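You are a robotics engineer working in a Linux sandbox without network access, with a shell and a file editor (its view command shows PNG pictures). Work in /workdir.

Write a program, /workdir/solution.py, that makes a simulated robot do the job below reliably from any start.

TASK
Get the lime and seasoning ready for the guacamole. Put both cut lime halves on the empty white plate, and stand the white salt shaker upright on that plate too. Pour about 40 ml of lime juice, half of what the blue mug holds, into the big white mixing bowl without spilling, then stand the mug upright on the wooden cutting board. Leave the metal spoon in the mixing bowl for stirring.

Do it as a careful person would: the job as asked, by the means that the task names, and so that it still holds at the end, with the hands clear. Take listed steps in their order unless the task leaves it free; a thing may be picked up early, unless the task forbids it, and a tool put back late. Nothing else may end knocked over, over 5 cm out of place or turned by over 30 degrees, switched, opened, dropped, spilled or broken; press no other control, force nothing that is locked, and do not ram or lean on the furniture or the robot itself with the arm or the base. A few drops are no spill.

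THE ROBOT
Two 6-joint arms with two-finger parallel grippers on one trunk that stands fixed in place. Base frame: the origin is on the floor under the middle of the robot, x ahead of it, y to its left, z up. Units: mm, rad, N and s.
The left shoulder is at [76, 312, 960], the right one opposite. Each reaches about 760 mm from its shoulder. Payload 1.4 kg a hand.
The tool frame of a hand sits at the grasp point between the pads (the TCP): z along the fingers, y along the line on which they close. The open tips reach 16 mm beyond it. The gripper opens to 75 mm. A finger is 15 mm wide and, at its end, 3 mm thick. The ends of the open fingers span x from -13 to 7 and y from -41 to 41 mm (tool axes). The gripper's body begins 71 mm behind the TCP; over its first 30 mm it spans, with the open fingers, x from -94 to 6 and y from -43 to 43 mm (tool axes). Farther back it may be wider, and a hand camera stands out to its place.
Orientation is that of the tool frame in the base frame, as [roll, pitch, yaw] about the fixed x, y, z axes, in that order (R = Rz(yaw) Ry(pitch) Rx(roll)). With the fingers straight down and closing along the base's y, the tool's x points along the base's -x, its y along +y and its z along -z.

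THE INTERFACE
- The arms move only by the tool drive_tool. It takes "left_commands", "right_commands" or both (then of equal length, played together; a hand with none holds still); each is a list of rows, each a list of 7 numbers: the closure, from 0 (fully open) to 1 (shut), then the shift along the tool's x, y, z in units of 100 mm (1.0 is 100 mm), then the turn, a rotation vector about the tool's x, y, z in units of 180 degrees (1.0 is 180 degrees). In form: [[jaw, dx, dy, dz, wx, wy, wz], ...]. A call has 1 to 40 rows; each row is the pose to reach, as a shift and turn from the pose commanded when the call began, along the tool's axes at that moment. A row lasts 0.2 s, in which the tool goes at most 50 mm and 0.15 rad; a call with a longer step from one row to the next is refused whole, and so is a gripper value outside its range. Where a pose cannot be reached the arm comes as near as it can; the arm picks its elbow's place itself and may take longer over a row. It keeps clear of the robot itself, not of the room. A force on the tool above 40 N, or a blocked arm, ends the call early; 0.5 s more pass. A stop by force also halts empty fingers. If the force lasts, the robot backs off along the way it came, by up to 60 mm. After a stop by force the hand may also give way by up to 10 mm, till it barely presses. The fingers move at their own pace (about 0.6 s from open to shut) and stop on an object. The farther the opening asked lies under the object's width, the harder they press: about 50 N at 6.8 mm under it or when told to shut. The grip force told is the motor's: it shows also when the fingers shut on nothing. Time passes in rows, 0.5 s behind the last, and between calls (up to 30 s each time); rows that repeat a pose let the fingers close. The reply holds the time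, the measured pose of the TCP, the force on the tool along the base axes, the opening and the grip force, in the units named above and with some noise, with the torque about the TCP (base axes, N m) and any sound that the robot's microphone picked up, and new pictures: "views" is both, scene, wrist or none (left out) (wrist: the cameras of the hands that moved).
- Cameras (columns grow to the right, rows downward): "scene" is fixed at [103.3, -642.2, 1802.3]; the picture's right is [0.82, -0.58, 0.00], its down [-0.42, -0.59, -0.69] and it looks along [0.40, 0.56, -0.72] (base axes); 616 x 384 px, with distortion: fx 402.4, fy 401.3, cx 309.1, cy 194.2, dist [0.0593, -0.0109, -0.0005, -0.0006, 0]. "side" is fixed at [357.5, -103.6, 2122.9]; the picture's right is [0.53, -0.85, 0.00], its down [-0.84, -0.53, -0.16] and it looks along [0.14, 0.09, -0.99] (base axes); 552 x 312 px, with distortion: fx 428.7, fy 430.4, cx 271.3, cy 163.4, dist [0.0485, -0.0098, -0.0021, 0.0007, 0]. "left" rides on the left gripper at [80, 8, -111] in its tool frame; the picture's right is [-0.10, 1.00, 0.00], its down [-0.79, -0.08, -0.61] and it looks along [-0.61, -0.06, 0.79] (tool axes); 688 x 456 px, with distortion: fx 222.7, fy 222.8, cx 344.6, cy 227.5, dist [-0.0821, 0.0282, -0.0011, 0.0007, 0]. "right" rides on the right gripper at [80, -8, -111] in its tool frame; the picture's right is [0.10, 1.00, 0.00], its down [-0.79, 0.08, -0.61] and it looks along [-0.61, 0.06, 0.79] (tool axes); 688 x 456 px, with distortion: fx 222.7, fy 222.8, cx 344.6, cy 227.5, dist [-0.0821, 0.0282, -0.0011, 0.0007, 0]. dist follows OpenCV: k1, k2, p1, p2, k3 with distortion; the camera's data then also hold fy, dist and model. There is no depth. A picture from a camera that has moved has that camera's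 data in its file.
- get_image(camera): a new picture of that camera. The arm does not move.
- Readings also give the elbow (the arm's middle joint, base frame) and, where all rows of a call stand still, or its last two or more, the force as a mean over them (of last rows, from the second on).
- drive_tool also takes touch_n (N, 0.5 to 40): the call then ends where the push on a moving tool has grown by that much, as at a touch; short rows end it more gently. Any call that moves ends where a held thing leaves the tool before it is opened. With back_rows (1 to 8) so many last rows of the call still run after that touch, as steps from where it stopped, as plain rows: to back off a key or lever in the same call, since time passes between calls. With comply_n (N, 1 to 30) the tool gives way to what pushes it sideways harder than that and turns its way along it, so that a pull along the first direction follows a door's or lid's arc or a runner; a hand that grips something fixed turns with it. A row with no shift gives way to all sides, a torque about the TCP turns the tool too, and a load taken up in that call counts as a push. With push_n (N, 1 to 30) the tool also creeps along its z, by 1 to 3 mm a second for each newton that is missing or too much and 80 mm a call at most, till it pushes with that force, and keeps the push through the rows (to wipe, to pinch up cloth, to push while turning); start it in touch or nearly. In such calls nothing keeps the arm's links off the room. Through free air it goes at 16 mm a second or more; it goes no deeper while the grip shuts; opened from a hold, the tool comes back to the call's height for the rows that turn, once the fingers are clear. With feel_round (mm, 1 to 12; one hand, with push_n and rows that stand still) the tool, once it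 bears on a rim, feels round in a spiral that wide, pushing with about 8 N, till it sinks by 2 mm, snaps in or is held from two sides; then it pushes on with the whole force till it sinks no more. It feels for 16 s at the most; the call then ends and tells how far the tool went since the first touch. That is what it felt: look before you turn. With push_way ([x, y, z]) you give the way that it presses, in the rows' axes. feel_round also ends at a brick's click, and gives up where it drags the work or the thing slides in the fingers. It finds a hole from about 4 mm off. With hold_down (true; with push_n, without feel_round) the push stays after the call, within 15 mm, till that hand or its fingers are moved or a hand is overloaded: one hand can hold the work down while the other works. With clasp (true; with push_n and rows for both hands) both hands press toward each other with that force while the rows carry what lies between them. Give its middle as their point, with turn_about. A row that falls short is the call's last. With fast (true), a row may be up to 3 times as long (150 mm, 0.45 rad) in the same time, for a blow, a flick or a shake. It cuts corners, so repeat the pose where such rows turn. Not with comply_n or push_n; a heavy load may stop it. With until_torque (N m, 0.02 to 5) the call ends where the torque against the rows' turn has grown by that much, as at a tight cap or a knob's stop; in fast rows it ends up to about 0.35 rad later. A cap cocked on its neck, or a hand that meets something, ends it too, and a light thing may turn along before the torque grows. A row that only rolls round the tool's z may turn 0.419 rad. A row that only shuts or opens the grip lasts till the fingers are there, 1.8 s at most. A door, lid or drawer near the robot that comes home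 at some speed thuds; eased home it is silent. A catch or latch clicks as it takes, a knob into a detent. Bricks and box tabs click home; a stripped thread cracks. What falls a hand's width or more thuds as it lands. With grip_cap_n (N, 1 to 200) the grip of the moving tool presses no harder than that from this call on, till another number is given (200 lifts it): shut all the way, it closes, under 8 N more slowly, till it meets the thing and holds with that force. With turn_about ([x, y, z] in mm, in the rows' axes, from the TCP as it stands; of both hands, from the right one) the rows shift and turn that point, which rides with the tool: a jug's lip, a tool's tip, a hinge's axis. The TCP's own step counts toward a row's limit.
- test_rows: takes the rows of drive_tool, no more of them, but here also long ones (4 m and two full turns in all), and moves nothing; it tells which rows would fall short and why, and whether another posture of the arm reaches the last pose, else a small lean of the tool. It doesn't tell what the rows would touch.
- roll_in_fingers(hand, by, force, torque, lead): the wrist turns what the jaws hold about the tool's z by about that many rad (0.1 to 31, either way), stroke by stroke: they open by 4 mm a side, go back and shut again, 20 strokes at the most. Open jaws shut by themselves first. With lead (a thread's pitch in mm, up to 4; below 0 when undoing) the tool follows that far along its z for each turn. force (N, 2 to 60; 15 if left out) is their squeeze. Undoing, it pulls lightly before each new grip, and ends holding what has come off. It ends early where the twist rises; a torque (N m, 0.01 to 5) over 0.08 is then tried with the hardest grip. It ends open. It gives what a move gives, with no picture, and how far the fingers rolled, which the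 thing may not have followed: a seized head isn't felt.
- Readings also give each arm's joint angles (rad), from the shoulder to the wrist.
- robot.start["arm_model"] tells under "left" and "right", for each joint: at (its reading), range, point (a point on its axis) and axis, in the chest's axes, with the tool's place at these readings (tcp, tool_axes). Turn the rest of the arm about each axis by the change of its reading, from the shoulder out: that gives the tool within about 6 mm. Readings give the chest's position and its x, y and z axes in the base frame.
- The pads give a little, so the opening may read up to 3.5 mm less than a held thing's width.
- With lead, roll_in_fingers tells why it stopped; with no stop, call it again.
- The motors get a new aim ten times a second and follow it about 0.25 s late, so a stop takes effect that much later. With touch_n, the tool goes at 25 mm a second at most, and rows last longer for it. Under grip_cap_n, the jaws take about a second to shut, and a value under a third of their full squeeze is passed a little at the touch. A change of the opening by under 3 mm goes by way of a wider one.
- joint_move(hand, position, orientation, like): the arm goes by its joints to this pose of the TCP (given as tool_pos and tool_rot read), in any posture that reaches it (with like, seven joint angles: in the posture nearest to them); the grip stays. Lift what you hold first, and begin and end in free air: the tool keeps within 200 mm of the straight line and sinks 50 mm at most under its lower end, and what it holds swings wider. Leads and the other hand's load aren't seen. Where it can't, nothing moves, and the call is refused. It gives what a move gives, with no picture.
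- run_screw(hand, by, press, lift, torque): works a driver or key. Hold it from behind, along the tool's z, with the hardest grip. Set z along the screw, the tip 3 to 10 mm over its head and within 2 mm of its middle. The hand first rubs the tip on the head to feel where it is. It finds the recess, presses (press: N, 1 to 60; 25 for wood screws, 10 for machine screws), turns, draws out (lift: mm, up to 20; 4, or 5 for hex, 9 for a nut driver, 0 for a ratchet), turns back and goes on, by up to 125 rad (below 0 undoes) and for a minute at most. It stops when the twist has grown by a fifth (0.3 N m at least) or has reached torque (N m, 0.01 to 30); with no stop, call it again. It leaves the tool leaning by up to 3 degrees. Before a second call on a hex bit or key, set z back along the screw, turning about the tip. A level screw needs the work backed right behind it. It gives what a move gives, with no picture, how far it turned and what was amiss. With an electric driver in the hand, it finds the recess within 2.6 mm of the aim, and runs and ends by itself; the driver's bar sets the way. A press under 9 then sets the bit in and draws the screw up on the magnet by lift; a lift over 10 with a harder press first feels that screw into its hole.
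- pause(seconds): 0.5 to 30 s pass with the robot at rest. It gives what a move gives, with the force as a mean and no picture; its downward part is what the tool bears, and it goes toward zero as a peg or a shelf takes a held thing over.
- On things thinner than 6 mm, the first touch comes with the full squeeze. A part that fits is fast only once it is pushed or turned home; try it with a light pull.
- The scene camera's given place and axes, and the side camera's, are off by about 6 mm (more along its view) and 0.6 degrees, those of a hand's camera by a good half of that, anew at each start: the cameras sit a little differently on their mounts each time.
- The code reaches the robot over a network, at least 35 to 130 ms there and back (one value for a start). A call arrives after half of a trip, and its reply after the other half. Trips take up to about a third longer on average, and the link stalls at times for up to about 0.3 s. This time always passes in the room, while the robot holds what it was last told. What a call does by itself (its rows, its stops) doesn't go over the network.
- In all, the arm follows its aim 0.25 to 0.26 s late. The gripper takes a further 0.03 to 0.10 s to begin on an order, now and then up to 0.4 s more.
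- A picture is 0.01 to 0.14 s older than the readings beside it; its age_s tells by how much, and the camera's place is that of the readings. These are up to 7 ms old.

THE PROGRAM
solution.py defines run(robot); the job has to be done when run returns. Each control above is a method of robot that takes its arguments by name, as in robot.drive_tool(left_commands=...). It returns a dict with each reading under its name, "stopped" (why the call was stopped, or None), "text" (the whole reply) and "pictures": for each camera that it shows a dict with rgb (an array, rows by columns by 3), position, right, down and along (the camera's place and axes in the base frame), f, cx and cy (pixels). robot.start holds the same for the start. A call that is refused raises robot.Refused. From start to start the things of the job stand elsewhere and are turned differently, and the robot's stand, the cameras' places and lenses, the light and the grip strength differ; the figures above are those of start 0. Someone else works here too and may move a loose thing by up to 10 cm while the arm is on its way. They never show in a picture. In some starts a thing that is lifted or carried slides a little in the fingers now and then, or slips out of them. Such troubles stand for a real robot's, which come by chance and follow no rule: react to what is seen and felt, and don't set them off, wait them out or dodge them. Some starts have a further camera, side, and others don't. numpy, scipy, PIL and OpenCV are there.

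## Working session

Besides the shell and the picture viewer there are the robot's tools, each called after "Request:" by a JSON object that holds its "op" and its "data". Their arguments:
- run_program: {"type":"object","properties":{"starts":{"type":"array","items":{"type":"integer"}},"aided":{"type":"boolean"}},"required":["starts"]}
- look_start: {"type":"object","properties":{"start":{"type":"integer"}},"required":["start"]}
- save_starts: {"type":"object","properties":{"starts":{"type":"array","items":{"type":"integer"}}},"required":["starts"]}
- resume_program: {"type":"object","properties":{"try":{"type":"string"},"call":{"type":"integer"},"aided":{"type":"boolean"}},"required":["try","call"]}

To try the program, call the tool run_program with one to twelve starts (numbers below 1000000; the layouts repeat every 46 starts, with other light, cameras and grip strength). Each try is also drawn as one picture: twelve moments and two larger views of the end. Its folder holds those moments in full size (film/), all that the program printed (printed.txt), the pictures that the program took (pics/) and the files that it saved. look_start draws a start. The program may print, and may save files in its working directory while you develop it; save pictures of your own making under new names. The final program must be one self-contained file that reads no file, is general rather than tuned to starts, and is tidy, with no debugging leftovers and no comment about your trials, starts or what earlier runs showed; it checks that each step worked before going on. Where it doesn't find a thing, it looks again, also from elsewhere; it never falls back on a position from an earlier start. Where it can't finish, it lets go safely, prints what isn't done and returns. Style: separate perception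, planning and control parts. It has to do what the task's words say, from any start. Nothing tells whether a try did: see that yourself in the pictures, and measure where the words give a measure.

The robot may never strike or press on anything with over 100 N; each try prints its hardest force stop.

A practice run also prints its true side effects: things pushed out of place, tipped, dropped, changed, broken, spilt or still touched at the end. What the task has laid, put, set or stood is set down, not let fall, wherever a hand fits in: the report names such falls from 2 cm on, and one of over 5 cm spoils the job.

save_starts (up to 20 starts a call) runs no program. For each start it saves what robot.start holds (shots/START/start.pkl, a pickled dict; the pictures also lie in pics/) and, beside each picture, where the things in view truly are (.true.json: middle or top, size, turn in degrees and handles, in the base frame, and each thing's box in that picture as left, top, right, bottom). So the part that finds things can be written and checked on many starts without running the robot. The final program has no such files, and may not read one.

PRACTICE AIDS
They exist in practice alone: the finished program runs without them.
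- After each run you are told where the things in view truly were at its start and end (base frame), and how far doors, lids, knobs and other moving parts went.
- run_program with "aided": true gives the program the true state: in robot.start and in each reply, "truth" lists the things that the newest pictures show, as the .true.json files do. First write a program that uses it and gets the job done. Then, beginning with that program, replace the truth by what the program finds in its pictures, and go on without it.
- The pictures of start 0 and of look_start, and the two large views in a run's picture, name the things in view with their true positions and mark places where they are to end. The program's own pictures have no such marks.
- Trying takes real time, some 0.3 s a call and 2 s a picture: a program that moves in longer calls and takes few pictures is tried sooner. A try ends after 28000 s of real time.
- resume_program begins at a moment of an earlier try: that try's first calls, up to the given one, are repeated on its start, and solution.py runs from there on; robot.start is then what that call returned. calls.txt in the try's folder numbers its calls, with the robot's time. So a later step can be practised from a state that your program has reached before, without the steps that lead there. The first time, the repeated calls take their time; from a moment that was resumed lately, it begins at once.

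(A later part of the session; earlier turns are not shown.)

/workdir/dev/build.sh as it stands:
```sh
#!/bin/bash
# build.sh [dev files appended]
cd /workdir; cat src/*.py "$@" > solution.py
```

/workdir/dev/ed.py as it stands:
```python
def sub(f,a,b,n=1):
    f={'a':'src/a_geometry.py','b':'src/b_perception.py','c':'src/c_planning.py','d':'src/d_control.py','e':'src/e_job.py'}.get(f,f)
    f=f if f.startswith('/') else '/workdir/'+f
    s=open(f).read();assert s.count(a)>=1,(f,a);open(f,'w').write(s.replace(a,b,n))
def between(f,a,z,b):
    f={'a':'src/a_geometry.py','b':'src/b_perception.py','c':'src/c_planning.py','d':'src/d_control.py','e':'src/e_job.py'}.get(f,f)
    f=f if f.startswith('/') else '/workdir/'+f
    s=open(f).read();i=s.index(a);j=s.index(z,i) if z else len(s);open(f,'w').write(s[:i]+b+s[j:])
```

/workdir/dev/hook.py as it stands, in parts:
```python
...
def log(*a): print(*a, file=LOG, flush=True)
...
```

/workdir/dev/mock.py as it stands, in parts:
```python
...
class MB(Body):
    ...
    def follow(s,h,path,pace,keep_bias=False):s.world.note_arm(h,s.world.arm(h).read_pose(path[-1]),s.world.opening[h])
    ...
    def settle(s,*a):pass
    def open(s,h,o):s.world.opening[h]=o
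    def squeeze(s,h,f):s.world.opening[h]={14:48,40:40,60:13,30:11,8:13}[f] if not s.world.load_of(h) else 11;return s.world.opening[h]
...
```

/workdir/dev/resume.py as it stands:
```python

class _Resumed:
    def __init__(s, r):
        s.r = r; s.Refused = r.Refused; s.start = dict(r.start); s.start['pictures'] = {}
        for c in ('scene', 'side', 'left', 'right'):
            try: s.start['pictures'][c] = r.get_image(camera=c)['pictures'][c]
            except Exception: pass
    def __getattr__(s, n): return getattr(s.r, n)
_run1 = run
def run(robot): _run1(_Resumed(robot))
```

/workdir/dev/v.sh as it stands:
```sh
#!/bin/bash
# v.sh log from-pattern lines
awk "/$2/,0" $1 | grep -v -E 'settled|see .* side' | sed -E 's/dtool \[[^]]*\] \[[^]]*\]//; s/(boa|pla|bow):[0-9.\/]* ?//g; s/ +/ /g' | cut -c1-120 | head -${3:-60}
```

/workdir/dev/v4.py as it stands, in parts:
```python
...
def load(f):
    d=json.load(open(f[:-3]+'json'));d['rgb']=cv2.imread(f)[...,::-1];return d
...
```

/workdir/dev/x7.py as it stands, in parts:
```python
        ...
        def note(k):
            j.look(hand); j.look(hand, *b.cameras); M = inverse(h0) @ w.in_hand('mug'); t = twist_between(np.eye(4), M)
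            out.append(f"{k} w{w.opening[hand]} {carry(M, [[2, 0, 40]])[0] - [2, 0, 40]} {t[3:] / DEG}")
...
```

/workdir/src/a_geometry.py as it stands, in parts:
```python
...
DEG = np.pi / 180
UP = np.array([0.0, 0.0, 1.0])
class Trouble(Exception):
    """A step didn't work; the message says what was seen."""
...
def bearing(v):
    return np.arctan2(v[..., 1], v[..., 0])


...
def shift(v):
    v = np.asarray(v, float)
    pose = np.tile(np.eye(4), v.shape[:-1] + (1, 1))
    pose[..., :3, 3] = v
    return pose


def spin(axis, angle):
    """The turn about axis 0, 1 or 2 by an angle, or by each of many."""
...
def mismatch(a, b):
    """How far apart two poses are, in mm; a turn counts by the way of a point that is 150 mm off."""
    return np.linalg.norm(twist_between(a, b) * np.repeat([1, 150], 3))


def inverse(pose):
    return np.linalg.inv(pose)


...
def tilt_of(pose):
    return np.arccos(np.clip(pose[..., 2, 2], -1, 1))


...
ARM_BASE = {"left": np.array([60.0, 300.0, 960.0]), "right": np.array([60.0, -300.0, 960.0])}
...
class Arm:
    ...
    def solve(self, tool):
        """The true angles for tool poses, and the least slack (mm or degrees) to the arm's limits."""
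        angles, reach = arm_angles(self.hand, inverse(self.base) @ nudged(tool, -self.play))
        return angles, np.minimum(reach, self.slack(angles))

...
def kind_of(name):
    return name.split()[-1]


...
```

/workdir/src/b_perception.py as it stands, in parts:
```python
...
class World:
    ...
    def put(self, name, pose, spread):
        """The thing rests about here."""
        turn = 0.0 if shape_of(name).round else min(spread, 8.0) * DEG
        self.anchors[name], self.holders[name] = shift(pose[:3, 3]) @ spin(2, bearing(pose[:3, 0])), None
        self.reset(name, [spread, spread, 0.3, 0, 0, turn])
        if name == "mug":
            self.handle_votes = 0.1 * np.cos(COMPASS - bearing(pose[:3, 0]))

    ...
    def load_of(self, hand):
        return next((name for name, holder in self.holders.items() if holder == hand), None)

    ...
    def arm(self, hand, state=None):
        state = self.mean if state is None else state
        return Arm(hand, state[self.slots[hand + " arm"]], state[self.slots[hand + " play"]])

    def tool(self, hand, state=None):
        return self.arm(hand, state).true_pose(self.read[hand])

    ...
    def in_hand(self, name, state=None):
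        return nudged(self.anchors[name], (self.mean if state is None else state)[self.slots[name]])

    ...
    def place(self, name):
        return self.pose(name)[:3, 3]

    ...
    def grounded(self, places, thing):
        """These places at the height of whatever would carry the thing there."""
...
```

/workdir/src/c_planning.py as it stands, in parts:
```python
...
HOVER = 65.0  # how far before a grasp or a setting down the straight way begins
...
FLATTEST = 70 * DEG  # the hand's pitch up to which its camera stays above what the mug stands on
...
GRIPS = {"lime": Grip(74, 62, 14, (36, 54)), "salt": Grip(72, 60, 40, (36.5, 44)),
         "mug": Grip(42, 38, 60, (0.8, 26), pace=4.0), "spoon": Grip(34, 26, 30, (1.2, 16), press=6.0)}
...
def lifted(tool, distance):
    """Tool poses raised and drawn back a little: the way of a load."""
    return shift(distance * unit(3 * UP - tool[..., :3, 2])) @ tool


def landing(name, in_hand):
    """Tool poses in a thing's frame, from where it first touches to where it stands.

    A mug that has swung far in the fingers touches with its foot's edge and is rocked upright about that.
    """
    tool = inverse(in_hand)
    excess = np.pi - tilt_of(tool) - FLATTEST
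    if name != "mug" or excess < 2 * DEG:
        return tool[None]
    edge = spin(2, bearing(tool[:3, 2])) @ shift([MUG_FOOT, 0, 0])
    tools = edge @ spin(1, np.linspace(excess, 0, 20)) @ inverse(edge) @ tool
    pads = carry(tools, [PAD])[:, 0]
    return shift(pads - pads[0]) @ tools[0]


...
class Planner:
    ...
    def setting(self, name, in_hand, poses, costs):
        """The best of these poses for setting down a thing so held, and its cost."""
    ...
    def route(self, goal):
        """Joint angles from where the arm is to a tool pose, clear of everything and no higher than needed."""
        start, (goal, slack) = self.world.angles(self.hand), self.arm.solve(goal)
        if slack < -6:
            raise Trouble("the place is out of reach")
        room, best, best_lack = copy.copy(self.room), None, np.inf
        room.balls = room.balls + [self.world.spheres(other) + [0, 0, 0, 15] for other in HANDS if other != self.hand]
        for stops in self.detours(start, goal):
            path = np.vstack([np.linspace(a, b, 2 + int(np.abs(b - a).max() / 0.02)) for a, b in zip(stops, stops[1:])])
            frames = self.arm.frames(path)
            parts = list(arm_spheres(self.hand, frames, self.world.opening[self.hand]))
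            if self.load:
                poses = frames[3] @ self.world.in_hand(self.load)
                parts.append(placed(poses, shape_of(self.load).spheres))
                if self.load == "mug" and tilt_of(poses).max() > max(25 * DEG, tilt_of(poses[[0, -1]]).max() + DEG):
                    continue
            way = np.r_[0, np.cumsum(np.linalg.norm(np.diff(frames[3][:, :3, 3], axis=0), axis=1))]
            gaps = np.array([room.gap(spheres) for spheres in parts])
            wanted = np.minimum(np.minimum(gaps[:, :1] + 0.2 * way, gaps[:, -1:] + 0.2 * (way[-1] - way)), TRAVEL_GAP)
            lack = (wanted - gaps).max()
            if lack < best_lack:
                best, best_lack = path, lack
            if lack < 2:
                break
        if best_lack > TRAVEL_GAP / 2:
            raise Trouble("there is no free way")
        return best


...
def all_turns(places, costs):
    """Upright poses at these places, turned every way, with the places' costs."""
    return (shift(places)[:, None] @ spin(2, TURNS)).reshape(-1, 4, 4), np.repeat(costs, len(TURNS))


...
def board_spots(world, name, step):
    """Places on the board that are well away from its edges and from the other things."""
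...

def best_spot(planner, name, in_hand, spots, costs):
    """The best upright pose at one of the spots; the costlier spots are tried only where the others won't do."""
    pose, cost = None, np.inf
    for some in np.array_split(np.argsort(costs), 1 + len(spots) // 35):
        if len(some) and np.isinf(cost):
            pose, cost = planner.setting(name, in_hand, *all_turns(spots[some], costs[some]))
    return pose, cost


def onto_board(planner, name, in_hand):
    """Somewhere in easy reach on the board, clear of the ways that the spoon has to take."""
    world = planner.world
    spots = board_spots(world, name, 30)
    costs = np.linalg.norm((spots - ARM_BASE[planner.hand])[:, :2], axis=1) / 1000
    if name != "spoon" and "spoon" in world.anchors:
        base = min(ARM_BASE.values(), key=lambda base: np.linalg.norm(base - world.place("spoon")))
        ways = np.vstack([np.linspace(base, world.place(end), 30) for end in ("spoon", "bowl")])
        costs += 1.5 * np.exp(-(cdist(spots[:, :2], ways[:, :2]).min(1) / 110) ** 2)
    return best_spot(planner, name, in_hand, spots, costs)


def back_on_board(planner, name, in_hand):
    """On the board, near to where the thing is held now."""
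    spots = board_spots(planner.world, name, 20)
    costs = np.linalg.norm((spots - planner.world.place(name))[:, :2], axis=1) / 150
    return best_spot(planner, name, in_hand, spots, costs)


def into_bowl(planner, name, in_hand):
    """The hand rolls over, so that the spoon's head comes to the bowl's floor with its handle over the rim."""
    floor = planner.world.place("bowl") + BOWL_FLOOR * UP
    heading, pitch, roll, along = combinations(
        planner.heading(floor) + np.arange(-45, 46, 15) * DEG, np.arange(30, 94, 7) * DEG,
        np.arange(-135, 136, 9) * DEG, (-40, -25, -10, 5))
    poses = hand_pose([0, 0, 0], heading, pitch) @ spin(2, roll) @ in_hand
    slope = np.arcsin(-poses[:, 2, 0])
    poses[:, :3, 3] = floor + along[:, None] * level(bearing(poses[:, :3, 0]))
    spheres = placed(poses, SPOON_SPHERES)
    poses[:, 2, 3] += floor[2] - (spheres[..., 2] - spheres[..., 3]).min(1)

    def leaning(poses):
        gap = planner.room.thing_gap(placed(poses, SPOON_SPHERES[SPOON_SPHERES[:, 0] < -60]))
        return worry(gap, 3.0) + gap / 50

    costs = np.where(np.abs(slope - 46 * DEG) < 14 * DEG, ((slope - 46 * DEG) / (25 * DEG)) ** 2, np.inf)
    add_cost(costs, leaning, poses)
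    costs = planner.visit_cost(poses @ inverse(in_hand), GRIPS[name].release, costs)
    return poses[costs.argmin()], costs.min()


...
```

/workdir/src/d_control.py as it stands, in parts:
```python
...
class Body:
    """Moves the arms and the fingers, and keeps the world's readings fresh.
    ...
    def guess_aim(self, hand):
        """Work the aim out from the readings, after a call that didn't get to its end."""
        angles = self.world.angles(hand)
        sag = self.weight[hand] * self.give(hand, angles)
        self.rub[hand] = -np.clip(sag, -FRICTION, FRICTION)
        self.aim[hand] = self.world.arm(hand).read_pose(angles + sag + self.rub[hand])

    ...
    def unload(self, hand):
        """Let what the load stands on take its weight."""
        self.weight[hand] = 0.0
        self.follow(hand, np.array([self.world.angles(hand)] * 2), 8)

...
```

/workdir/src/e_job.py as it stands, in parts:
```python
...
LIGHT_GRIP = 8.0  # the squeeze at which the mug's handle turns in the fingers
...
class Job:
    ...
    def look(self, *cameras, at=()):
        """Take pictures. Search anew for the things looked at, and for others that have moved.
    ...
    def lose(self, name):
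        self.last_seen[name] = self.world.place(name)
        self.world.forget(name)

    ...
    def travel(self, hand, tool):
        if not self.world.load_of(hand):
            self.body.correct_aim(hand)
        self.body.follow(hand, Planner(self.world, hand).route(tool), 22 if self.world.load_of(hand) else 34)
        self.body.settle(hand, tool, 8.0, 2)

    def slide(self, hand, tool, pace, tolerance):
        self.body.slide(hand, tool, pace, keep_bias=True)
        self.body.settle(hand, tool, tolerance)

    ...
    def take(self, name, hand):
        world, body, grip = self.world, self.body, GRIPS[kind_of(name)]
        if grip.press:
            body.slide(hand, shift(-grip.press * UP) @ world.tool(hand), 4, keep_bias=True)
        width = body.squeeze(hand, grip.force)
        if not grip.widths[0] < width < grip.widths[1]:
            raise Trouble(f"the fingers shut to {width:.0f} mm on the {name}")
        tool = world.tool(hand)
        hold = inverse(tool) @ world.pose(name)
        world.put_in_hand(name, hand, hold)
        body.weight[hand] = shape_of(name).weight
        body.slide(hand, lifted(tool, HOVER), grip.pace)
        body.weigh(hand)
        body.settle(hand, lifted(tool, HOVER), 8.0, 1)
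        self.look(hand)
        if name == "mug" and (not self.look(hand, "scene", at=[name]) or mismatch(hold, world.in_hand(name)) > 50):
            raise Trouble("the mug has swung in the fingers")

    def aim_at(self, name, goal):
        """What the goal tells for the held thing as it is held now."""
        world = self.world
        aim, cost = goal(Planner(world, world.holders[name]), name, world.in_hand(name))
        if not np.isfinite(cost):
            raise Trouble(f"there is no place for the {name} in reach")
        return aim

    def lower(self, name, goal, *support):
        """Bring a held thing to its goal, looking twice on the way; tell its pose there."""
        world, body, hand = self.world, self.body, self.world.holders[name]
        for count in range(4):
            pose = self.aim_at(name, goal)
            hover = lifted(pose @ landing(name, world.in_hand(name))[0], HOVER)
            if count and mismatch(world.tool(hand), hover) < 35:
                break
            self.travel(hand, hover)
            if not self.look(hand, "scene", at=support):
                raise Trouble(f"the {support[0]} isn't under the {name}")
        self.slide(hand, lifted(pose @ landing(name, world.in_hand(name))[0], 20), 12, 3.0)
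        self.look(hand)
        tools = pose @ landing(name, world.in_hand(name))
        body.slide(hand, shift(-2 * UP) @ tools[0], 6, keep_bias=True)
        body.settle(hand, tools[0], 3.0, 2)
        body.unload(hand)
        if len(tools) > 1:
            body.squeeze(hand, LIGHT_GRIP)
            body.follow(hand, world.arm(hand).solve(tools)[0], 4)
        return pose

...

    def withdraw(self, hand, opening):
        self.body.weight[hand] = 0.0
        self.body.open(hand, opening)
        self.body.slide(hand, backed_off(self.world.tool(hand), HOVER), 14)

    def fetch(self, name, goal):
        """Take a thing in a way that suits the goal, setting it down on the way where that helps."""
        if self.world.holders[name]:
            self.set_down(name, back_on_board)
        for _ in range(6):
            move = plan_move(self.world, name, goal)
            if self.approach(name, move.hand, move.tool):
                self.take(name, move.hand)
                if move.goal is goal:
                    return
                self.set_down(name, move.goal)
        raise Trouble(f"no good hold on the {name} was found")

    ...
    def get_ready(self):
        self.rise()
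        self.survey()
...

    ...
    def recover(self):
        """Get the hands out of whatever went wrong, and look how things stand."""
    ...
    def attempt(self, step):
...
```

Request:
{"op": "resume_program", "data": {"try": "022_start250", "call": 135}}

```text
start 250: the program ran to its end; ended at 356 s after 53 calls; force stops 0; side effects: none; picture: runs/025_start250/film.png
truly, at the start (base frame, mm): lime half middle [668.0, -234.0, 948.0], turned -180.0 degrees; side plate top [661.0, -490.0, 921.0], turned 1.0 degrees; lime half middle [604.0, -228.0, 948.0], turned -140.0 degrees; salt shaker middle [752.0, -228.0, 980.0], turned -5.0 degrees; mug middle [567.0, -54.0, 982.0], turned 117.0 degrees; mixing bowl middle [760.0, -60.0, 983.0], turned 180.0 degrees; cutting board top [674.0, -90.0, 935.0], turned 180.0 degrees; spoon middle [660.0, 115.0, 944.0], turned -168.0 degrees; red onion middle [480.0, 550.0, 948.0], turned 180.0 degrees; dishwasher start button middle [462.0, -40.0, 825.0], slid to -0.0 (shut 0.0, open 2.0); cutlery drawer middle [567.0, 515.0, 752.0], slid to 0.0 (shut 0.0, open 360.0); dishwasher power button middle [462.0, 20.0, 825.0], slid to -0.0 (shut 0.0, open 2.0); cilantro bunch middle [479.0, 697.0, 953.0], turned 180.0 degrees; side plate middle [661.0, -490.0, 925.0], turned 1.0 degrees; dishwasher door middle [493.0, -228.0, 524.0], turned to -0.0 degrees (shut 0.0, open 88.0); cutting board middle [674.0, -90.0, 925.0], turned -179.0 degrees
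truly, at the end (base frame, mm): lime half middle [660.0, -522.0, 935.0], turned 143.0 degrees; side plate top [661.0, -490.0, 921.0], turned 1.0 degrees; lime half middle [627.0, -477.0, 935.0], turned -172.0 degrees; salt shaker middle [677.0, -465.0, 967.0], turned -46.0 degrees; mug middle [561.0, -292.0, 982.0], turned -174.0 degrees; mixing bowl middle [760.0, -60.0, 983.0], turned 180.0 degrees; cutting board top [674.0, -90.0, 935.0], turned -180.0 degrees; spoon middle [660.0, 115.0, 944.0], turned -168.0 degrees; side plate middle [661.0, -490.0, 925.0], turned 1.0 degrees; cutting board middle [674.0, -89.0, 925.0], turned -179.0 degrees; dishwasher start button middle [462.0, -40.0, 825.0], slid to -0.0 (shut 0.0, open 2.0); red onion middle [480.0, 550.0, 948.0], turned 180.0 degrees; dishwasher power button middle [462.0, 20.0, 825.0], slid to -0.0 (shut 0.0, open 2.0); cilantro bunch middle [479.0, 697.0, 953.0], turned 180.0 degrees
truly, parts that move: dishwasher start button slides from 0 (shut) to 2 (open) mm: -0 at the start, -0 to -0 on the way, -0 at the end; cutlery drawer slides from 0 (shut) to 360 (open) mm: 0 at the start, 0 to 0 on the way, 0 at the end; dishwasher power button slides from 0 (shut) to 2 (open) mm: -0 at the start, -0 to -0 on the way, -0 at the end; dishwasher door turns from 0 (shut) to 88 (open) degrees: -0 at the start, -0 to -0 on the way, -0 at the end; kettle switch turns from 0 (shut) to 14 (open) degrees: 0 at the start, 0 to 0 on the way, 0 at the end; tea box lid turns from 0 (shut) to 100 (open) degrees: -0 at the start, -0 to -0 on the way, -0 at the end
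```

```bash
cd /workdir; dev/v.sh runs/025_start250/log.txt '^TAKE mug' 40
```

```text
TAKE mug right cpu 23
 call 17 t=295.2 r rows 3 at [ 524.1 -110.6 991.2] p60 lead [ 3.8 -1.7 -1.6] F [-1.9, 1.0, -0.8] w 12.7 g 54.1 {'grip_ca
 call 18 t=301.9 r rows 30 at [ 506.4 -105.3 1047.7] p59 lead [ 9.1 -1. 27.9] F [-0.7, -1.3, -4.2] w 13.0 g 54.0 
 see 19 right mug:0.43/0.96 spo:0.88/0.49
 held mug foot [ 555.3 -121.1 989. ] tilt 1.2 moved [ 2.3 0.2 -1.3] [ 0.1 -0.3 -0. ]
 see 20 right mug:0.43/0.96 spo:0.88/0.49
 held mug foot [ 553.2 -120.4 988.4] tilt 3.0 moved [ 3.9 0.4 -2.6] [0.1 2. 0.1]
 see 21 scene mug:0.53/0.86 spo:1.00/0.88
 held mug foot [ 553.6 -119.8 987.3] tilt 4.8 moved [ 4.8 0.6 -2.2] [-0.4 3.9 -0.1]
 call 22 t=310.3 r rows 29 at [ 715.1 -131.4 1106.7] p73 lead [ 4.3 -5.3 53.3] F [-12.3, -4.3, -9.4] w 12.9 g 54.0 
 see 23 right mug:0.43/0.95 spo:0.54/0.73
 held mug foot [ 782.1 -140.4 1067. ] tilt 47.7 moved [ 4.9 0.4 -3.1] [-0.4 3.4 -0.1]
 see 24 scene mug:0.58/0.24 spo:1.00/0.84
 held mug foot [ 782.1 -138.7 1067. ] tilt 47.8 moved [ 4.8 0.3 -2.7] [-0.4 3.4 -0.2]
 call 25 t=315.2 r rows 14 at [ 719. -133.1 1104. ] p78 lead [-1.4 -2.5 53.9] F [-2.2, -1.2, -3.5] w 12.9 g 54.4 
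 see 26 right mug:0.42/0.97 spo:0.61/0.64
 held mug foot [ 788.8 -149.8 1077.7] tilt 61.4 moved [ 4.6 0.2 -3.4] [-0.2 2.8 -0.3]
 see 27 scene mug:0.58/0.49 spo:1.00/0.86
 held mug foot [ 789. -150.3 1078. ] tilt 61.6 moved [ 4.8 0.1 -3.3] [ 0.2 3.1 -0.2]
 held mug foot [ 789.3 -150.7 1077.7] tilt 61.5 moved [ 5.4 0.1 -3.2] [ 0.1 4.2 -0.2]
 JUICE 68 fit 0.82 scene
 call 29 t=324.4 r rows 33 at [ 715.7 -129.9 1097.1] p83 lead [-3.3 -2.1 52.9] F [8.3, 2.9, -0.1] w 12.9 g 53.9 
 see 30 right mug:0.42/0.99 spo:0.15/0.50
 held mug foot [ 788.3 -151.1 1081.4] tilt 73.8 moved [ 5.2 0.4 -3.3] [-0.1 3.9 -0. ]
 see 31 scene mug:0.59/0.51 spo:1.00/0.89
 held mug foot [ 788.8 -151.4 1081.5] tilt 73.8 moved [ 5.4 0.4 -3. ] [-0.6 4.3 -0.4]
 held mug foot [ 788.6 -152. 1081.4] tilt 73.8 moved [ 5.6 0.4 -3.2] [-0.8 4.5 -0.4]
 call 33 t=328.7 r rows 10 at [ 716.6 -131. 1100.3] p84 lead [-3.8 -2.8 50.9] F [5.7, 2.9, -2.7] w 12.9 g 54.5 
 WAIT tilt 75.54 [] []
 call 35 t=333.5 r rows 12 at [ 715.5 -131.5 1108.9] p79 lead [ 1.1 -5.4 46.8] F [5.5, 2.2, -2.5] w 12.9 g 54.3 
 see 36 right mug:0.42/0.96 spo:0.65/0.66
 held mug foot [ 785.8 -146.2 1083. ] tilt 61.0 moved [ 5.2 0.6 -3.4] [-0.8 4. -0.3]
 see 37 scene mug:0.58/0.51 spo:1.00/0.86
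 held mug foot [ 786.7 -145.5 1082.7] tilt 60.9 moved [ 4.8 0.7 -2.6] [-0.6 3.7 -0.1]
 held mug foot [ 786.4 -145.2 1082.7] tilt 60.9 moved [ 4.9 0.8 -2.6] [-0.8 3.8 -0.2]
 JUICE 32 fit 0.78 scene
 call 39 t=339.0 r rows 11 at [ 715.4 -134.4 1117.5] p74 lead [ 4.9 -4.7 38.2] F [7.1, 2.4, 1.8] w 13.0 g 54.2 
SET_DOWN mug cpu 31
 call 40 t=343.4 r rows 18 at [ 510.3 -295.6 1058.6] p65 lead [10.8 -1.5 30.4] F [2.2, -0.3, -1.1] w 13.0 g 53.9 
 see 41 right mug:0.42/1.00 spo:0.45/0.50
```

```bash
cd /workdir; cat > dev/x9.py <<'E'

THINGS = ("board", "bowl", "mug", "spoon")
_slide = Body.slide; LEFT = [2]
def _loosening(b, hand, goal, pace, keep_bias=False):
    if pace == 4.0 and b.world.load_of(hand) == "mug" and LEFT[0]:
        LEFT[0] -= 1; t = b.world.tool(hand)
        _slide(b, hand, lifted(t, 22), 8); log('LOOSE', b.squeeze(hand, 1))
        _slide(b, hand, lifted(t, (30, 15)[LEFT[0]]), 8); log('TIGHT', b.squeeze(hand, 60))
    _slide(b, hand, goal, pace, keep_bias)
Body.slide = _loosening
def _exp(robot):
    j = Job(robot); j.get_ready(); j.attempt(j.pour); j.attempt(j.stand_mug)
_run = _exp
E
dev/build.sh dev/hook.py dev/x9.py dev/resume.py; python -c "import solution"; rm -f log.txt joints.pkl
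```

```text
(no output)
```

Request:
{"op": "resume_program", "data": {"try": "022_start250", "call": 135}}

```text
start 250: the program ran to its end; ended at 366 s after 59 calls; force stops 0; side effects: none; picture: runs/026_start250/film.png
truly, at the start (base frame, mm): lime half middle [668.0, -234.0, 948.0], turned -180.0 degrees; side plate top [661.0, -490.0, 921.0], turned 1.0 degrees; lime half middle [604.0, -228.0, 948.0], turned -140.0 degrees; salt shaker middle [752.0, -228.0, 980.0], turned -5.0 degrees; mug middle [567.0, -54.0, 982.0], turned 117.0 degrees; mixing bowl middle [760.0, -60.0, 983.0], turned 180.0 degrees; cutting board top [674.0, -90.0, 935.0], turned 180.0 degrees; spoon middle [660.0, 115.0, 944.0], turned -168.0 degrees; red onion middle [480.0, 550.0, 948.0], turned 180.0 degrees; dishwasher start button middle [462.0, -40.0, 825.0], slid to -0.0 (shut 0.0, open 2.0); cutlery drawer middle [567.0, 515.0, 752.0], slid to 0.0 (shut 0.0, open 360.0); dishwasher power button middle [462.0, 20.0, 825.0], slid to -0.0 (shut 0.0, open 2.0); cilantro bunch middle [479.0, 697.0, 953.0], turned 180.0 degrees; side plate middle [661.0, -490.0, 925.0], turned 1.0 degrees; dishwasher door middle [493.0, -228.0, 524.0], turned to -0.0 degrees (shut 0.0, open 88.0); cutting board middle [674.0, -90.0, 925.0], turned -179.0 degrees
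truly, at the end (base frame, mm): lime half middle [660.0, -522.0, 935.0], turned 143.0 degrees; side plate top [661.0, -490.0, 921.0], turned 1.0 degrees; lime half middle [627.0, -477.0, 935.0], turned -172.0 degrees; salt shaker middle [677.0, -465.0, 967.0], turned -46.0 degrees; mug middle [561.0, -289.0, 982.0], turned -172.0 degrees; mixing bowl middle [760.0, -60.0, 983.0], turned 180.0 degrees; cutting board top [674.0, -90.0, 935.0], turned -180.0 degrees; spoon middle [660.0, 115.0, 944.0], turned -168.0 degrees; side plate middle [661.0, -490.0, 925.0], turned 1.0 degrees; cutting board middle [674.0, -90.0, 925.0], turned -179.0 degrees; dishwasher start button middle [462.0, -40.0, 825.0], slid to -0.0 (shut 0.0, open 2.0); red onion middle [480.0, 550.0, 948.0], turned 180.0 degrees; dishwasher power button middle [462.0, 20.0, 825.0], slid to -0.0 (shut 0.0, open 2.0); cilantro bunch middle [479.0, 697.0, 953.0], turned 180.0 degrees
truly, parts that move: dishwasher start button slides from 0 (shut) to 2 (open) mm: -0 at the start, -0 to -0 on the way, -0 at the end; cutlery drawer slides from 0 (shut) to 360 (open) mm: 0 at the start, 0 to 0 on the way, 0 at the end; dishwasher power button slides from 0 (shut) to 2 (open) mm: -0 at the start, -0 to -0 on the way, -0 at the end; dishwasher door turns from 0 (shut) to 88 (open) degrees: -0 at the start, -0 to -0 on the way, -0 at the end; kettle switch turns from 0 (shut) to 14 (open) degrees: 0 at the start, 0 to 0 on the way, 0 at the end; tea box lid turns from 0 (shut) to 100 (open) degrees: -0 at the start, -0 to -0 on the way, -0 at the end
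```

```bash
cd /workdir; dev/v.sh runs/026_start250/log.txt '^TAKE mug' 18; sed -n '150,156p' runs/024_start250/calls.txt; wc -l runs/024_start250/calls.txt
```

```text
TAKE mug right cpu 21
 call 16 t=292.3 r rows 3 at [ 524.2 -110. 990.9] p60 lead [ 2.4 -2.8 -4.9] F [0.0, 1.3, 1.6] w 12.5 g 53.8 {'grip_cap_n
 call 17 t=295.3 r rows 12 at [ 516.4 -108. 1006.3] p60 lead [10.2 0.2 27.8] F [2.1, 1.4, -1.6] w 12.5 g 54.1 
 call 18 t=297.1 r rows 3 at [ 516.1 -107.9 1006.1] p60 lead [10.5 -0. 28. ] F [2.6, 1.9, -1.8] w 13.4 g 5.6 {'grip_cap_
LOOSE 13.4
 call 19 t=299.5 r rows 6 at [ 517. -107.8 1000.1] p59 lead [12.5 -1.3 26.3] F [-2.7, -2.5, -5.1] w 13.4 g 5.4 
 call 20 t=300.7 r rows 3 at [ 517.1 -108.1 1000.3] p59 lead [12.4 -1. 26.1] F [-0.7, -1.0, -3.5] w 12.7 g 54.3 {'grip_c
TIGHT 12.7
 call 21 t=305.6 r rows 21 at [ 507.6 -104. 1049.6] p60 lead [ 8. -1.7 25.8] F [4.0, 2.8, -0.3] w 12.7 g 54.1 
 see 22 right mug:0.42/0.92 spo:0.88/0.42
 held mug foot [ 557.2 -120.5 991. ] tilt 1.2 moved [ 2.4 -0.2 -1.3] [ 0.2 -0.5 -0.2]
 see 23 right mug:0.42/0.97 spo:0.88/0.47
 held mug foot [ 554.6 -120.2 990. ] tilt 3.3 moved [ 4.4 -0.5 -2.9] [ 0.4 2.3 -0.4]
 see 24 scene mug:0.51/0.86 spo:1.00/0.86
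 held mug foot [ 554.9 -119.7 989. ] tilt 5.0 moved [ 5.3 -0.3 -2.5] [ 0.4 4.2 -0.3]
 call 25 t=313.3 r rows 26 at [ 716.9 -132.4 1111.1] p73 lead [ 2.9 -4.3 49.9] F [2.9, 0.5, -1.6] w 12.6 g 53.9 
 see 26 right mug:0.43/0.96 spo:0.50/0.79
 held mug foot [ 783.9 -140.7 1072. ] tilt 47.7 moved [ 5.5 -0.5 -3.4] [ 0.4 3.8 -0.3]
150 283.0 s get_image
151 283.1 s get_image
152 286.5 s drive_tool
153 286.7 s get_image
154 288.9 s drive_tool
155 290.3 s drive_tool
156 297.2 s drive_tool
235 runs/024_start250/calls.txt
```

```bash
cd /workdir; export OMP_NUM_THREADS=1 OPENBLAS_NUM_THREADS=1; cat > dev/mkx.py <<'E'
import pickle,base64,sys
D=pickle.load(open(sys.argv[1],'rb'))[0];D.pop('random')
D=base64.b64encode(pickle.dumps(D,4)).decode()
open('/workdir/dev/x10.py','w').write(f'''
import base64
THINGS = ("board", "bowl", "mug", "spoon")
def _exp(robot):
    j = Job(robot); w, b = j.world, j.body
    w.__dict__.update(pickle.loads(base64.b64decode("{D}"))); b.note(robot.start)
    h = w.holders["mug"]; b.closure[h] = 1.0; b.weight[h] = 3.0; b.guess_aim(h); hold = w.in_hand("mug")
    j.look(h); log("SEEN", j.look(h, "scene", at=["mug"]), mismatch(hold, w.in_hand("mug")))
    j.recover(); j.attempt(j.pour); j.attempt(j.stand_mug)
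_run = _exp
''')
E
python dev/mkx.py runs/024_start250/w018.pkl; dev/build.sh dev/hook.py dev/x10.py dev/resume.py; python -c "import solution"; rm -f log.txt joints.pkl
```

```text
(no output)
```

Request:
{"op": "resume_program", "data": {"try": "024_start250", "call": 156}}

```text
start 250: the program ran to its end; ended at 403 s after 62 calls; force stops 0; side effects: mug tipped; spilled 79 ml or g; something was spilt; picture: runs/027_start250/film.png
truly, at the start (base frame, mm): lime half middle [668.0, -234.0, 948.0], turned -180.0 degrees; side plate top [661.0, -490.0, 921.0], turned 1.0 degrees; lime half middle [604.0, -228.0, 948.0], turned -140.0 degrees; salt shaker middle [752.0, -228.0, 980.0], turned -5.0 degrees; mug middle [567.0, -54.0, 982.0], turned 117.0 degrees; mixing bowl middle [760.0, -60.0, 983.0], turned 180.0 degrees; cutting board top [674.0, -90.0, 935.0], turned 180.0 degrees; spoon middle [660.0, 115.0, 944.0], turned -168.0 degrees; red onion middle [480.0, 550.0, 948.0], turned 180.0 degrees; dishwasher start button middle [462.0, -40.0, 825.0], slid to -0.0 (shut 0.0, open 2.0); cutlery drawer middle [567.0, 515.0, 752.0], slid to 0.0 (shut 0.0, open 360.0); dishwasher power button middle [462.0, 20.0, 825.0], slid to -0.0 (shut 0.0, open 2.0); cilantro bunch middle [479.0, 697.0, 953.0], turned 180.0 degrees; side plate middle [661.0, -490.0, 925.0], turned 1.0 degrees; dishwasher door middle [493.0, -228.0, 524.0], turned to -0.0 degrees (shut 0.0, open 88.0); cutting board middle [674.0, -90.0, 925.0], turned -179.0 degrees
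truly, at the end (base frame, mm): lime half middle [660.0, -522.0, 935.0], turned 143.0 degrees; side plate top [661.0, -490.0, 921.0], turned 1.0 degrees; lime half middle [627.0, -477.0, 935.0], turned -172.0 degrees; salt shaker middle [677.0, -465.0, 967.0], turned -46.0 degrees; mug middle [585.0, -111.0, 991.0], turned 85.0 degrees; mixing bowl middle [760.0, -60.0, 983.0], turned 180.0 degrees; cutting board top [674.0, -90.0, 935.0], turned -180.0 degrees; spoon middle [660.0, 115.0, 944.0], turned -168.0 degrees; cutting board middle [674.0, -90.0, 925.0], turned -179.0 degrees; dishwasher start button middle [462.0, -40.0, 825.0], slid to -0.0 (shut 0.0, open 2.0); dishwasher power button middle [462.0, 20.0, 825.0], slid to -0.0 (shut 0.0, open 2.0); red onion middle [480.0, 550.0, 948.0], turned 180.0 degrees; honey bottle middle [920.0, -122.0, 981.0], turned 55.0 degrees; side plate middle [661.0, -490.0, 925.0], turned 1.0 degrees; lid middle [920.0, -122.0, 925.0], turned 55.0 degrees; lid middle [954.0, -332.0, 1080.0], turned -92.0 degrees
truly, parts that move: dishwasher start button slides from 0 (shut) to 2 (open) mm: -0 at the start, -0 to -0 on the way, -0 at the end; cutlery drawer slides from 0 (shut) to 360 (open) mm: 0 at the start, 0 to 0 on the way, 0 at the end; dishwasher power button slides from 0 (shut) to 2 (open) mm: -0 at the start, -0 to -0 on the way, -0 at the end; dishwasher door turns from 0 (shut) to 88 (open) degrees: -0 at the start, -0 to -0 on the way, -0 at the end; kettle switch turns from 0 (shut) to 14 (open) degrees: 0 at the start, 0 to 0 on the way, 0 at the end
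Trouble: the right arm was stopped: stopped in row 9 (right hand): the held thing left the tool; the commanded pose is now the measured one
Trouble: the mug isn't where it was
Trouble: the mug isn't where it was
Trouble: the mug isn't where it was
Trouble: the mug isn't where it was
ck (most recent call last):
  File "solution.py", line 2035, in run
    try: _run(_Robot(robot))
         ~~~~^^^^^^^^^^^^^^^
  File "solution.py", line 2046, in _exp
    j.recover(); j.attempt(j.pour); j.attempt(j.stand_mug)
                 ~~~~~~~~~^^^^^^^^
  File "solution.py", line 1921, in attempt
    raise Trouble("too many tries have failed")
<run_path>.Trouble: too many tries have failed
```

```bash
cd /workdir; dev/v.sh runs/027_start250/log.txt '^  see' 46
```

```text
 see 1 right mug:0.41/0.16 spo:0.77/0.56
 held mug foot [ 565.2 -121.6 1000.3] tilt 1.1 moved [0. 0. 0.] [0. 0. 0.]
 see 1 right mug:0.57/0.77 spo:0.77/0.59
 held mug foot [ 515.1 -107.3 954.3] tilt 34.9 moved [ 0.7 -1.8 -0.2] [ 0.2 -0.1 -1.3]
 see 2 scene mug:0.51/1.00 spo:1.00/0.84
 held mug foot [ 516.9 -107.3 955. ] tilt 35.4 moved [-0.6 -1.6 0.5] [ 0.7 0.5 -1.4]
 held mug foot [ 517. -107.3 955. ] tilt 35.5 moved [-0.6 -1.6 0.5] [ 0.7 0.6 -1.3]
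 see 1 right mug:0.56/0.78 spo:0.77/0.65
 held mug foot [ 516. -107.4 954.9] tilt 35.3 moved [-0.1 -2. -0.3] [ 1.2 0.4 -1.6]
 see 2 scene mug:0.51/1.00 spo:1.00/0.84
 held mug foot [ 516.7 -107.4 955.1] tilt 35.7 moved [-0.6 -1.9 0.1] [ 1.5 0.7 -1.7]
 held mug foot [ 516.8 -107.4 955.2] tilt 35.8 moved [-0.7 -1.8 0.2] [ 1.6 0.9 -1.7]
 see 1 right mug:0.56/0.77 spo:0.77/0.59
 held mug foot [ 515.8 -107.3 955. ] tilt 35.6 moved [-0.1 -2. -0.6] [ 2.1 0.6 -1.8]
 see 2 scene mug:0.51/1.00 spo:1.00/0.84
 held mug foot [ 516.5 -107.4 955.3] tilt 35.9 moved [-0.6 -2. -0.2] [ 2.4 1. -1.9]
 held mug foot [ 516.6 -107.3 955.3] tilt 36.1 moved [-0.7 -1.9 -0.2] [ 2.5 1.1 -1.8]
 see 1 right mug:0.57/0.76 spo:0.77/0.59
 held mug foot [ 515. -107.6 955.3] tilt 35.9 moved [ 0.5 -0.3 -0.5] [-0.1 -0.2 -0.1]
 see 2 scene mug:0.52/1.00 spo:1.00/0.84
 held mug foot [ 516.3 -107.4 955.4] tilt 36.1 moved [-0. -0.2 -0. ] [-0. 0.1 -0.1]
 held mug foot [ 516.4 -107.4 955.4] tilt 36.2 moved [-0. -0.2 0. ] [ 0. 0.2 -0.1]
 see 4 right mug:0.57/0.76 spo:0.77/0.65
 held mug foot [ 515.3 -107.3 955.3] tilt 36.0 moved [ 0.5 -0.3 -0.8] [-0.2 -0. -0.1]
 see 5 scene mug:0.52/1.00 spo:1.00/0.84
 held mug foot [ 516.1 -107.3 955.5] tilt 36.3 moved [ 0.1 -0.2 -0.2] [-0.1 0.3 -0.2]
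SEEN True 119.4995863599618
RECOVER cpu 12
 see 6 scene mug:0.51/1.00 spo:1.00/0.84
 held mug foot [ 516.4 -107.3 955.2] tilt 36.7 moved [ 0.1 -0.1 0.2] [ 0. 0.7 -0.4]
 held mug foot [ 516.1 -107.3 955. ] tilt 37.0 moved [ 0.3 -0.2 0.3] [ 0.1 1. -0.2]
POUR cpu 14
SET_DOWN mug cpu 14
 !! stopped in row 9 (right hand): the held thing left the tool; the commanded pose is now the measured one stopped in r
## Trouble: the right arm was stopped: stopped in row 9 (right hand): the held thing left the tool; the commanded pose i
RECOVER cpu 14
 call 9 t=315.3 r rows 2 at [ 515.3 -104.3 1216.1] p71 lead [ 2.3 0.1 18.1] F [1.0, 2.6, 1.7] w 25.1 g 0.0 
 call 10 t=317.8 r rows 9 at [ 469.3 -93. 1246.3] p69 lead [ 0.8 1.2 14. ] F [-2.1, -4.0, -5.0] w 25.1 g 0.0 
 see 11 scene spo:1.00/0.84
POUR cpu 15
PARK left cpu 15
PARK right cpu 15
 call 13 t=322.7 r rows 14 at [ 270. -378.8 1150. ] p35 lead [-2.7 0.1 -1. ] F [2.7, 0.7, 3.3] w 25.1 g 0.0 
 see 14 scene spo:1.00/0.84
 see 16 left spo:1.00/0.78
 see 17 right spo:1.00/0.54
```

```bash
cd /workdir/dev && python - <<'E'
from ed import *
between('c','''def best_spot(''','''def into_bowl(''','''def onto_board(planner, name, in_hand):
    """Somewhere in easy reach on the board, clear of the ways that the spoon has to take."""
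    world = planner.world
    spots = board_spots(world, name, 30)
    costs = np.linalg.norm((spots - ARM_BASE[planner.hand])[:, :2], axis=1) / 1000
    if name != "spoon" and "spoon" in world.anchors:
        base = min(ARM_BASE.values(), key=lambda base: np.linalg.norm(base - world.place("spoon")))
        ways = np.vstack([np.linspace(base, world.place(end), 30) for end in ("spoon", "bowl")])
        costs += 1.5 * np.exp(-(cdist(spots[:, :2], ways[:, :2]).min(1) / 110) ** 2)
    pose, cost = None, np.inf
    for some in np.array_split(np.argsort(costs), 1 + len(spots) // 35):
        if len(some) and np.isinf(cost):
            pose, cost = planner.setting(name, in_hand, *all_turns(spots[some], costs[some]))
    return pose, cost


''')
between('c','''def landing(''','''    if name != "mug" or excess''','''def landing(name, in_hand, pitch=FLATTEST):
    """Tool poses in a thing's frame, from where it first touches to where it stands.

    A mug that has swung so far in the fingers that the hand would need more than this pitch
    touches with its foot's edge, and is rocked upright about that.
    """
    tool = inverse(in_hand)
    excess = np.pi - tilt_of(tool) - pitch
''')
sub('c','tilt_of(poses[[0, -1]]).max() + DEG):','tilt_of(poses[[0, -1]]).max() + 0.07):')
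sub('c','''                if self.load == "mug" and tilt_of(poses).max() > max(25 * DEG, tilt_of(poses[[0, -1]]).max() + 0.07):
''','''                if self.load == "mug" and tilt_of(poses).max() > max(21 * DEG, *tilt_of(poses[[0, -1]])) + 4 * DEG:
''')
sub('e','self.set_down(name, back_on_board)','self.set_down(name, onto_board)')
sub('e','''            raise Trouble("the mug has swung in the fingers")
''','''            self.put_back(name)
            raise Trouble("the mug has swung in the fingers")
''')
between('e','''    def lower(self''','''    def withdraw(''','''    def touch_down(self, hand, tools):
        """Lower the load along the tool poses of its landing."""
        body = self.body
        body.slide(hand, shift(-2 * UP) @ tools[0], 6, keep_bias=True)
        body.settle(hand, tools[0], 3.0, 2)
        body.unload(hand)
        if len(tools) > 1:
            body.squeeze(hand, LIGHT_GRIP)
            body.follow(hand, self.world.arm(hand).solve(tools)[0], 4)

    def lower(self, name, goal, *support):
        """Bring a held thing to its goal, looking twice on the way; tell its pose there."""
        world, hand = self.world, self.world.holders[name]
        for count in range(4):
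            pose = self.aim_at(name, goal)
            hover = lifted(pose @ landing(name, world.in_hand(name))[0], HOVER)
            if count and mismatch(world.tool(hand), hover) < 35:
                break
            self.travel(hand, hover)
            if not self.look(hand, "scene", at=support):
                raise Trouble(f"the {support[0]} isn't under the {name}")
        self.slide(hand, lifted(pose @ landing(name, world.in_hand(name))[0], 20), 12, 3.0)
        self.look(hand)
        self.touch_down(hand, pose @ landing(name, world.in_hand(name)))
        return pose

    def let_go(self, name, pose):
        hand = self.world.holders[name]
        self.world.put(name, pose, 4.0)
        self.withdraw(hand, GRIPS[kind_of(name)].release)
        if not self.look(hand, at=[name]):
            self.lose(name)
            raise Trouble(f"the {name} isn't where it was set down")

    def set_down(self, name, goal, *support):
        self.let_go(name, self.lower(name, goal, *support))

    def put_back(self, name):
        """Set a thing that has just been lifted straight down again, without turning the hand."""
        world, hand = self.world, self.world.holders[name]
        tools = landing(name, world.in_hand(name), np.pi - tilt_of(world.tool(hand)))
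        above = world.tool(hand) @ inverse(tools[0])
        pose = shift(world.grounded(above[:3, 3], name)) @ spin(2, bearing(above[:3, 0]))
        self.touch_down(hand, pose @ tools)
        self.let_go(name, pose)

''')
sub('/workdir/dev/mkx.py','j.recover(); j.attempt','j.put_back("mug"); j.recover(); j.attempt')
E
cd /workdir; export OMP_NUM_THREADS=1 OPENBLAS_NUM_THREADS=1; python dev/mkx.py runs/024_start250/w018.pkl; dev/build.sh dev/hook.py dev/x10.py dev/resume.py; python -c "import solution"; rm -f log.txt joints.pkl; awk 'length>120' src/*.py
```

```text
(no output)
```

Request:
{"op": "resume_program", "data": {"try": "024_start250", "call": 156}}

```text
start 250: the program ran to its end; ended at 410 s after 63 calls; force stops 0; side effects: none; picture: runs/028_start250/film.png
truly, at the start (base frame, mm): lime half middle [668.0, -234.0, 948.0], turned -180.0 degrees; side plate top [661.0, -490.0, 921.0], turned 1.0 degrees; lime half middle [604.0, -228.0, 948.0], turned -140.0 degrees; salt shaker middle [752.0, -228.0, 980.0], turned -5.0 degrees; mug middle [567.0, -54.0, 982.0], turned 117.0 degrees; mixing bowl middle [760.0, -60.0, 983.0], turned 180.0 degrees; cutting board top [674.0, -90.0, 935.0], turned 180.0 degrees; spoon middle [660.0, 115.0, 944.0], turned -168.0 degrees; red onion middle [480.0, 550.0, 948.0], turned 180.0 degrees; dishwasher start button middle [462.0, -40.0, 825.0], slid to -0.0 (shut 0.0, open 2.0); cutlery drawer middle [567.0, 515.0, 752.0], slid to 0.0 (shut 0.0, open 360.0); dishwasher power button middle [462.0, 20.0, 825.0], slid to -0.0 (shut 0.0, open 2.0); cilantro bunch middle [479.0, 697.0, 953.0], turned 180.0 degrees; side plate middle [661.0, -490.0, 925.0], turned 1.0 degrees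; dishwasher door middle [493.0, -228.0, 524.0], turned to -0.0 degrees (shut 0.0, open 88.0); cutting board middle [674.0, -90.0, 925.0], turned -179.0 degrees
truly, at the end (base frame, mm): lime half middle [660.0, -522.0, 935.0], turned 143.0 degrees; side plate top [661.0, -490.0, 921.0], turned 1.0 degrees; lime half middle [627.0, -477.0, 935.0], turned -172.0 degrees; salt shaker middle [677.0, -465.0, 967.0], turned -46.0 degrees; mug middle [558.0, -290.0, 982.0], turned -173.0 degrees; mixing bowl middle [760.0, -60.0, 983.0], turned -180.0 degrees; cutting board top [674.0, -90.0, 935.0], turned -180.0 degrees; spoon middle [660.0, 115.0, 944.0], turned -168.0 degrees; side plate middle [661.0, -490.0, 925.0], turned 1.0 degrees; cutting board middle [674.0, -90.0, 925.0], turned -179.0 degrees; dishwasher start button middle [462.0, -40.0, 825.0], slid to -0.0 (shut 0.0, open 2.0); red onion middle [480.0, 550.0, 948.0], turned 180.0 degrees; dishwasher power button middle [462.0, 20.0, 825.0], slid to -0.0 (shut 0.0, open 2.0); cilantro bunch middle [479.0, 697.0, 953.0], turned 180.0 degrees
truly, parts that move: dishwasher start button slides from 0 (shut) to 2 (open) mm: -0 at the start, -0 to -0 on the way, -0 at the end; cutlery drawer slides from 0 (shut) to 360 (open) mm: 0 at the start, 0 to 0 on the way, 0 at the end; dishwasher power button slides from 0 (shut) to 2 (open) mm: -0 at the start, -0 to -0 on the way, -0 at the end; dishwasher door turns from 0 (shut) to 88 (open) degrees: -0 at the start, -0 to -0 on the way, -0 at the end; kettle switch turns from 0 (shut) to 14 (open) degrees: 0 at the start, 0 to 0 on the way, 0 at the end; tea box lid turns from 0 (shut) to 100 (open) degrees: -0 at the start, -0 to -0 on the way, -0 at the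 end
```

```bash
cd /workdir; dev/v.sh runs/028_start250/log.txt '^SEEN' 24; grep -E 'JUICE|WAIT|##|!!' runs/028_start250/log.txt
```

```text
SEEN True 119.3655588472019
 call 6 t=310.8 r rows 7 at [ 510.4 -105.8 1055.7] p61 lead [ 7.7 -0.6 15.2] F [0.8, 2.6, -1.3] w 14.0 g 53.4 
 call 7 t=312.6 r rows 6 at [ 509. -105.6 1054.8] p60 lead [ 1.2 -1.5 -4.8] F [-0.8, 0.8, -2.0] w 14.0 g 54.1 
 call 8 t=313.9 r rows 3 at [ 508.9 -105.7 1054.8] p60 lead [ 1.3 -1.4 -4.8] F [-0.1, 1.4, -0.5] w 14.3 g 8.1 {'grip_cap
 call 9 t=318.9 r rows 22 at [ 446.8 -87.6 1023.1] p61 lead [ 2.1 -0.6 -2.8] F [1.5, 2.6, 1.3] w 14.2 g 7.0 
LET_GO mug cpu 11
 call 10 t=320.2 r rows 2 at [ 446.9 -87.8 1023.1] p61 lead [ 2. -0.4 -2.8] F [2.7, 1.8, 0.0] w 37.9 g 0.0 
 call 11 t=322.6 r rows 8 at [ 405.4 -77.4 1077.9] p60 lead [1.3 1. 1.7] F [1.2, -1.2, -2.8] w 37.9 g 0.0 
 see 12 right mug:0.66/0.96 spo:1.00/0.55
RECOVER cpu 12
 see 13 scene mug:0.78/0.88 spo:1.00/0.88
POUR cpu 14
PLAN mug right cost 1.55 
PARK left cpu 19
 call 15 t=331.5 r rows 2 at [ 406.1 -77.8 1079.3] p61 lead [ 1.6 0.8 -0. ] F [0.6, 1.2, -0.4] w 42.0 g 0.1 
 call 16 t=333.0 r rows 4 at [ 414.3 -79.7 1040.6] p60 lead [ 2.6 1. -3.7] F [-0.9, 0.6, 2.5] w 42.0 g 0.0 
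 see 17 right mug:0.61/1.00 spo:0.96/0.48
 see 18 scene mug:0.69/0.93 spo:1.00/0.84
 call 19 t=336.4 r rows 6 at [ 442.6 -84.7 1012.7] p60 lead [ 0.6 -0.5 -5.7] F [-0.5, 0.3, 2.1] w 42.0 g 0.1 
 call 20 t=337.6 r rows 3 at [ 440.5 -85.2 1009.5] p60 lead [-1.7 -0.8 3.1] F [1.6, 3.4, 1.4] w 42.0 g 0.1 
 see 21 right mug:0.47/0.98 spo:0.65/0.30
 call 22 t=339.9 r rows 5 at [455. -90.9 993.2] p60 lead [ 0.7 -1. -5.6] F [0.0, -0.9, 2.1] w 42.0 g 0.1 
TAKE mug right cpu 20
 call 23 t=341.3 r rows 3 at [454.8 -90.8 991.9] p60 lead [ 0.9 -1.1 -4.3] F [-0.5, 0.5, 2.5] w 12.9 g 54.0 {'grip_cap_n
   JUICE 74 fit 0.78 scene
   WAIT tilt 75.81 [] []
   JUICE 32 fit 0.78 scene
```

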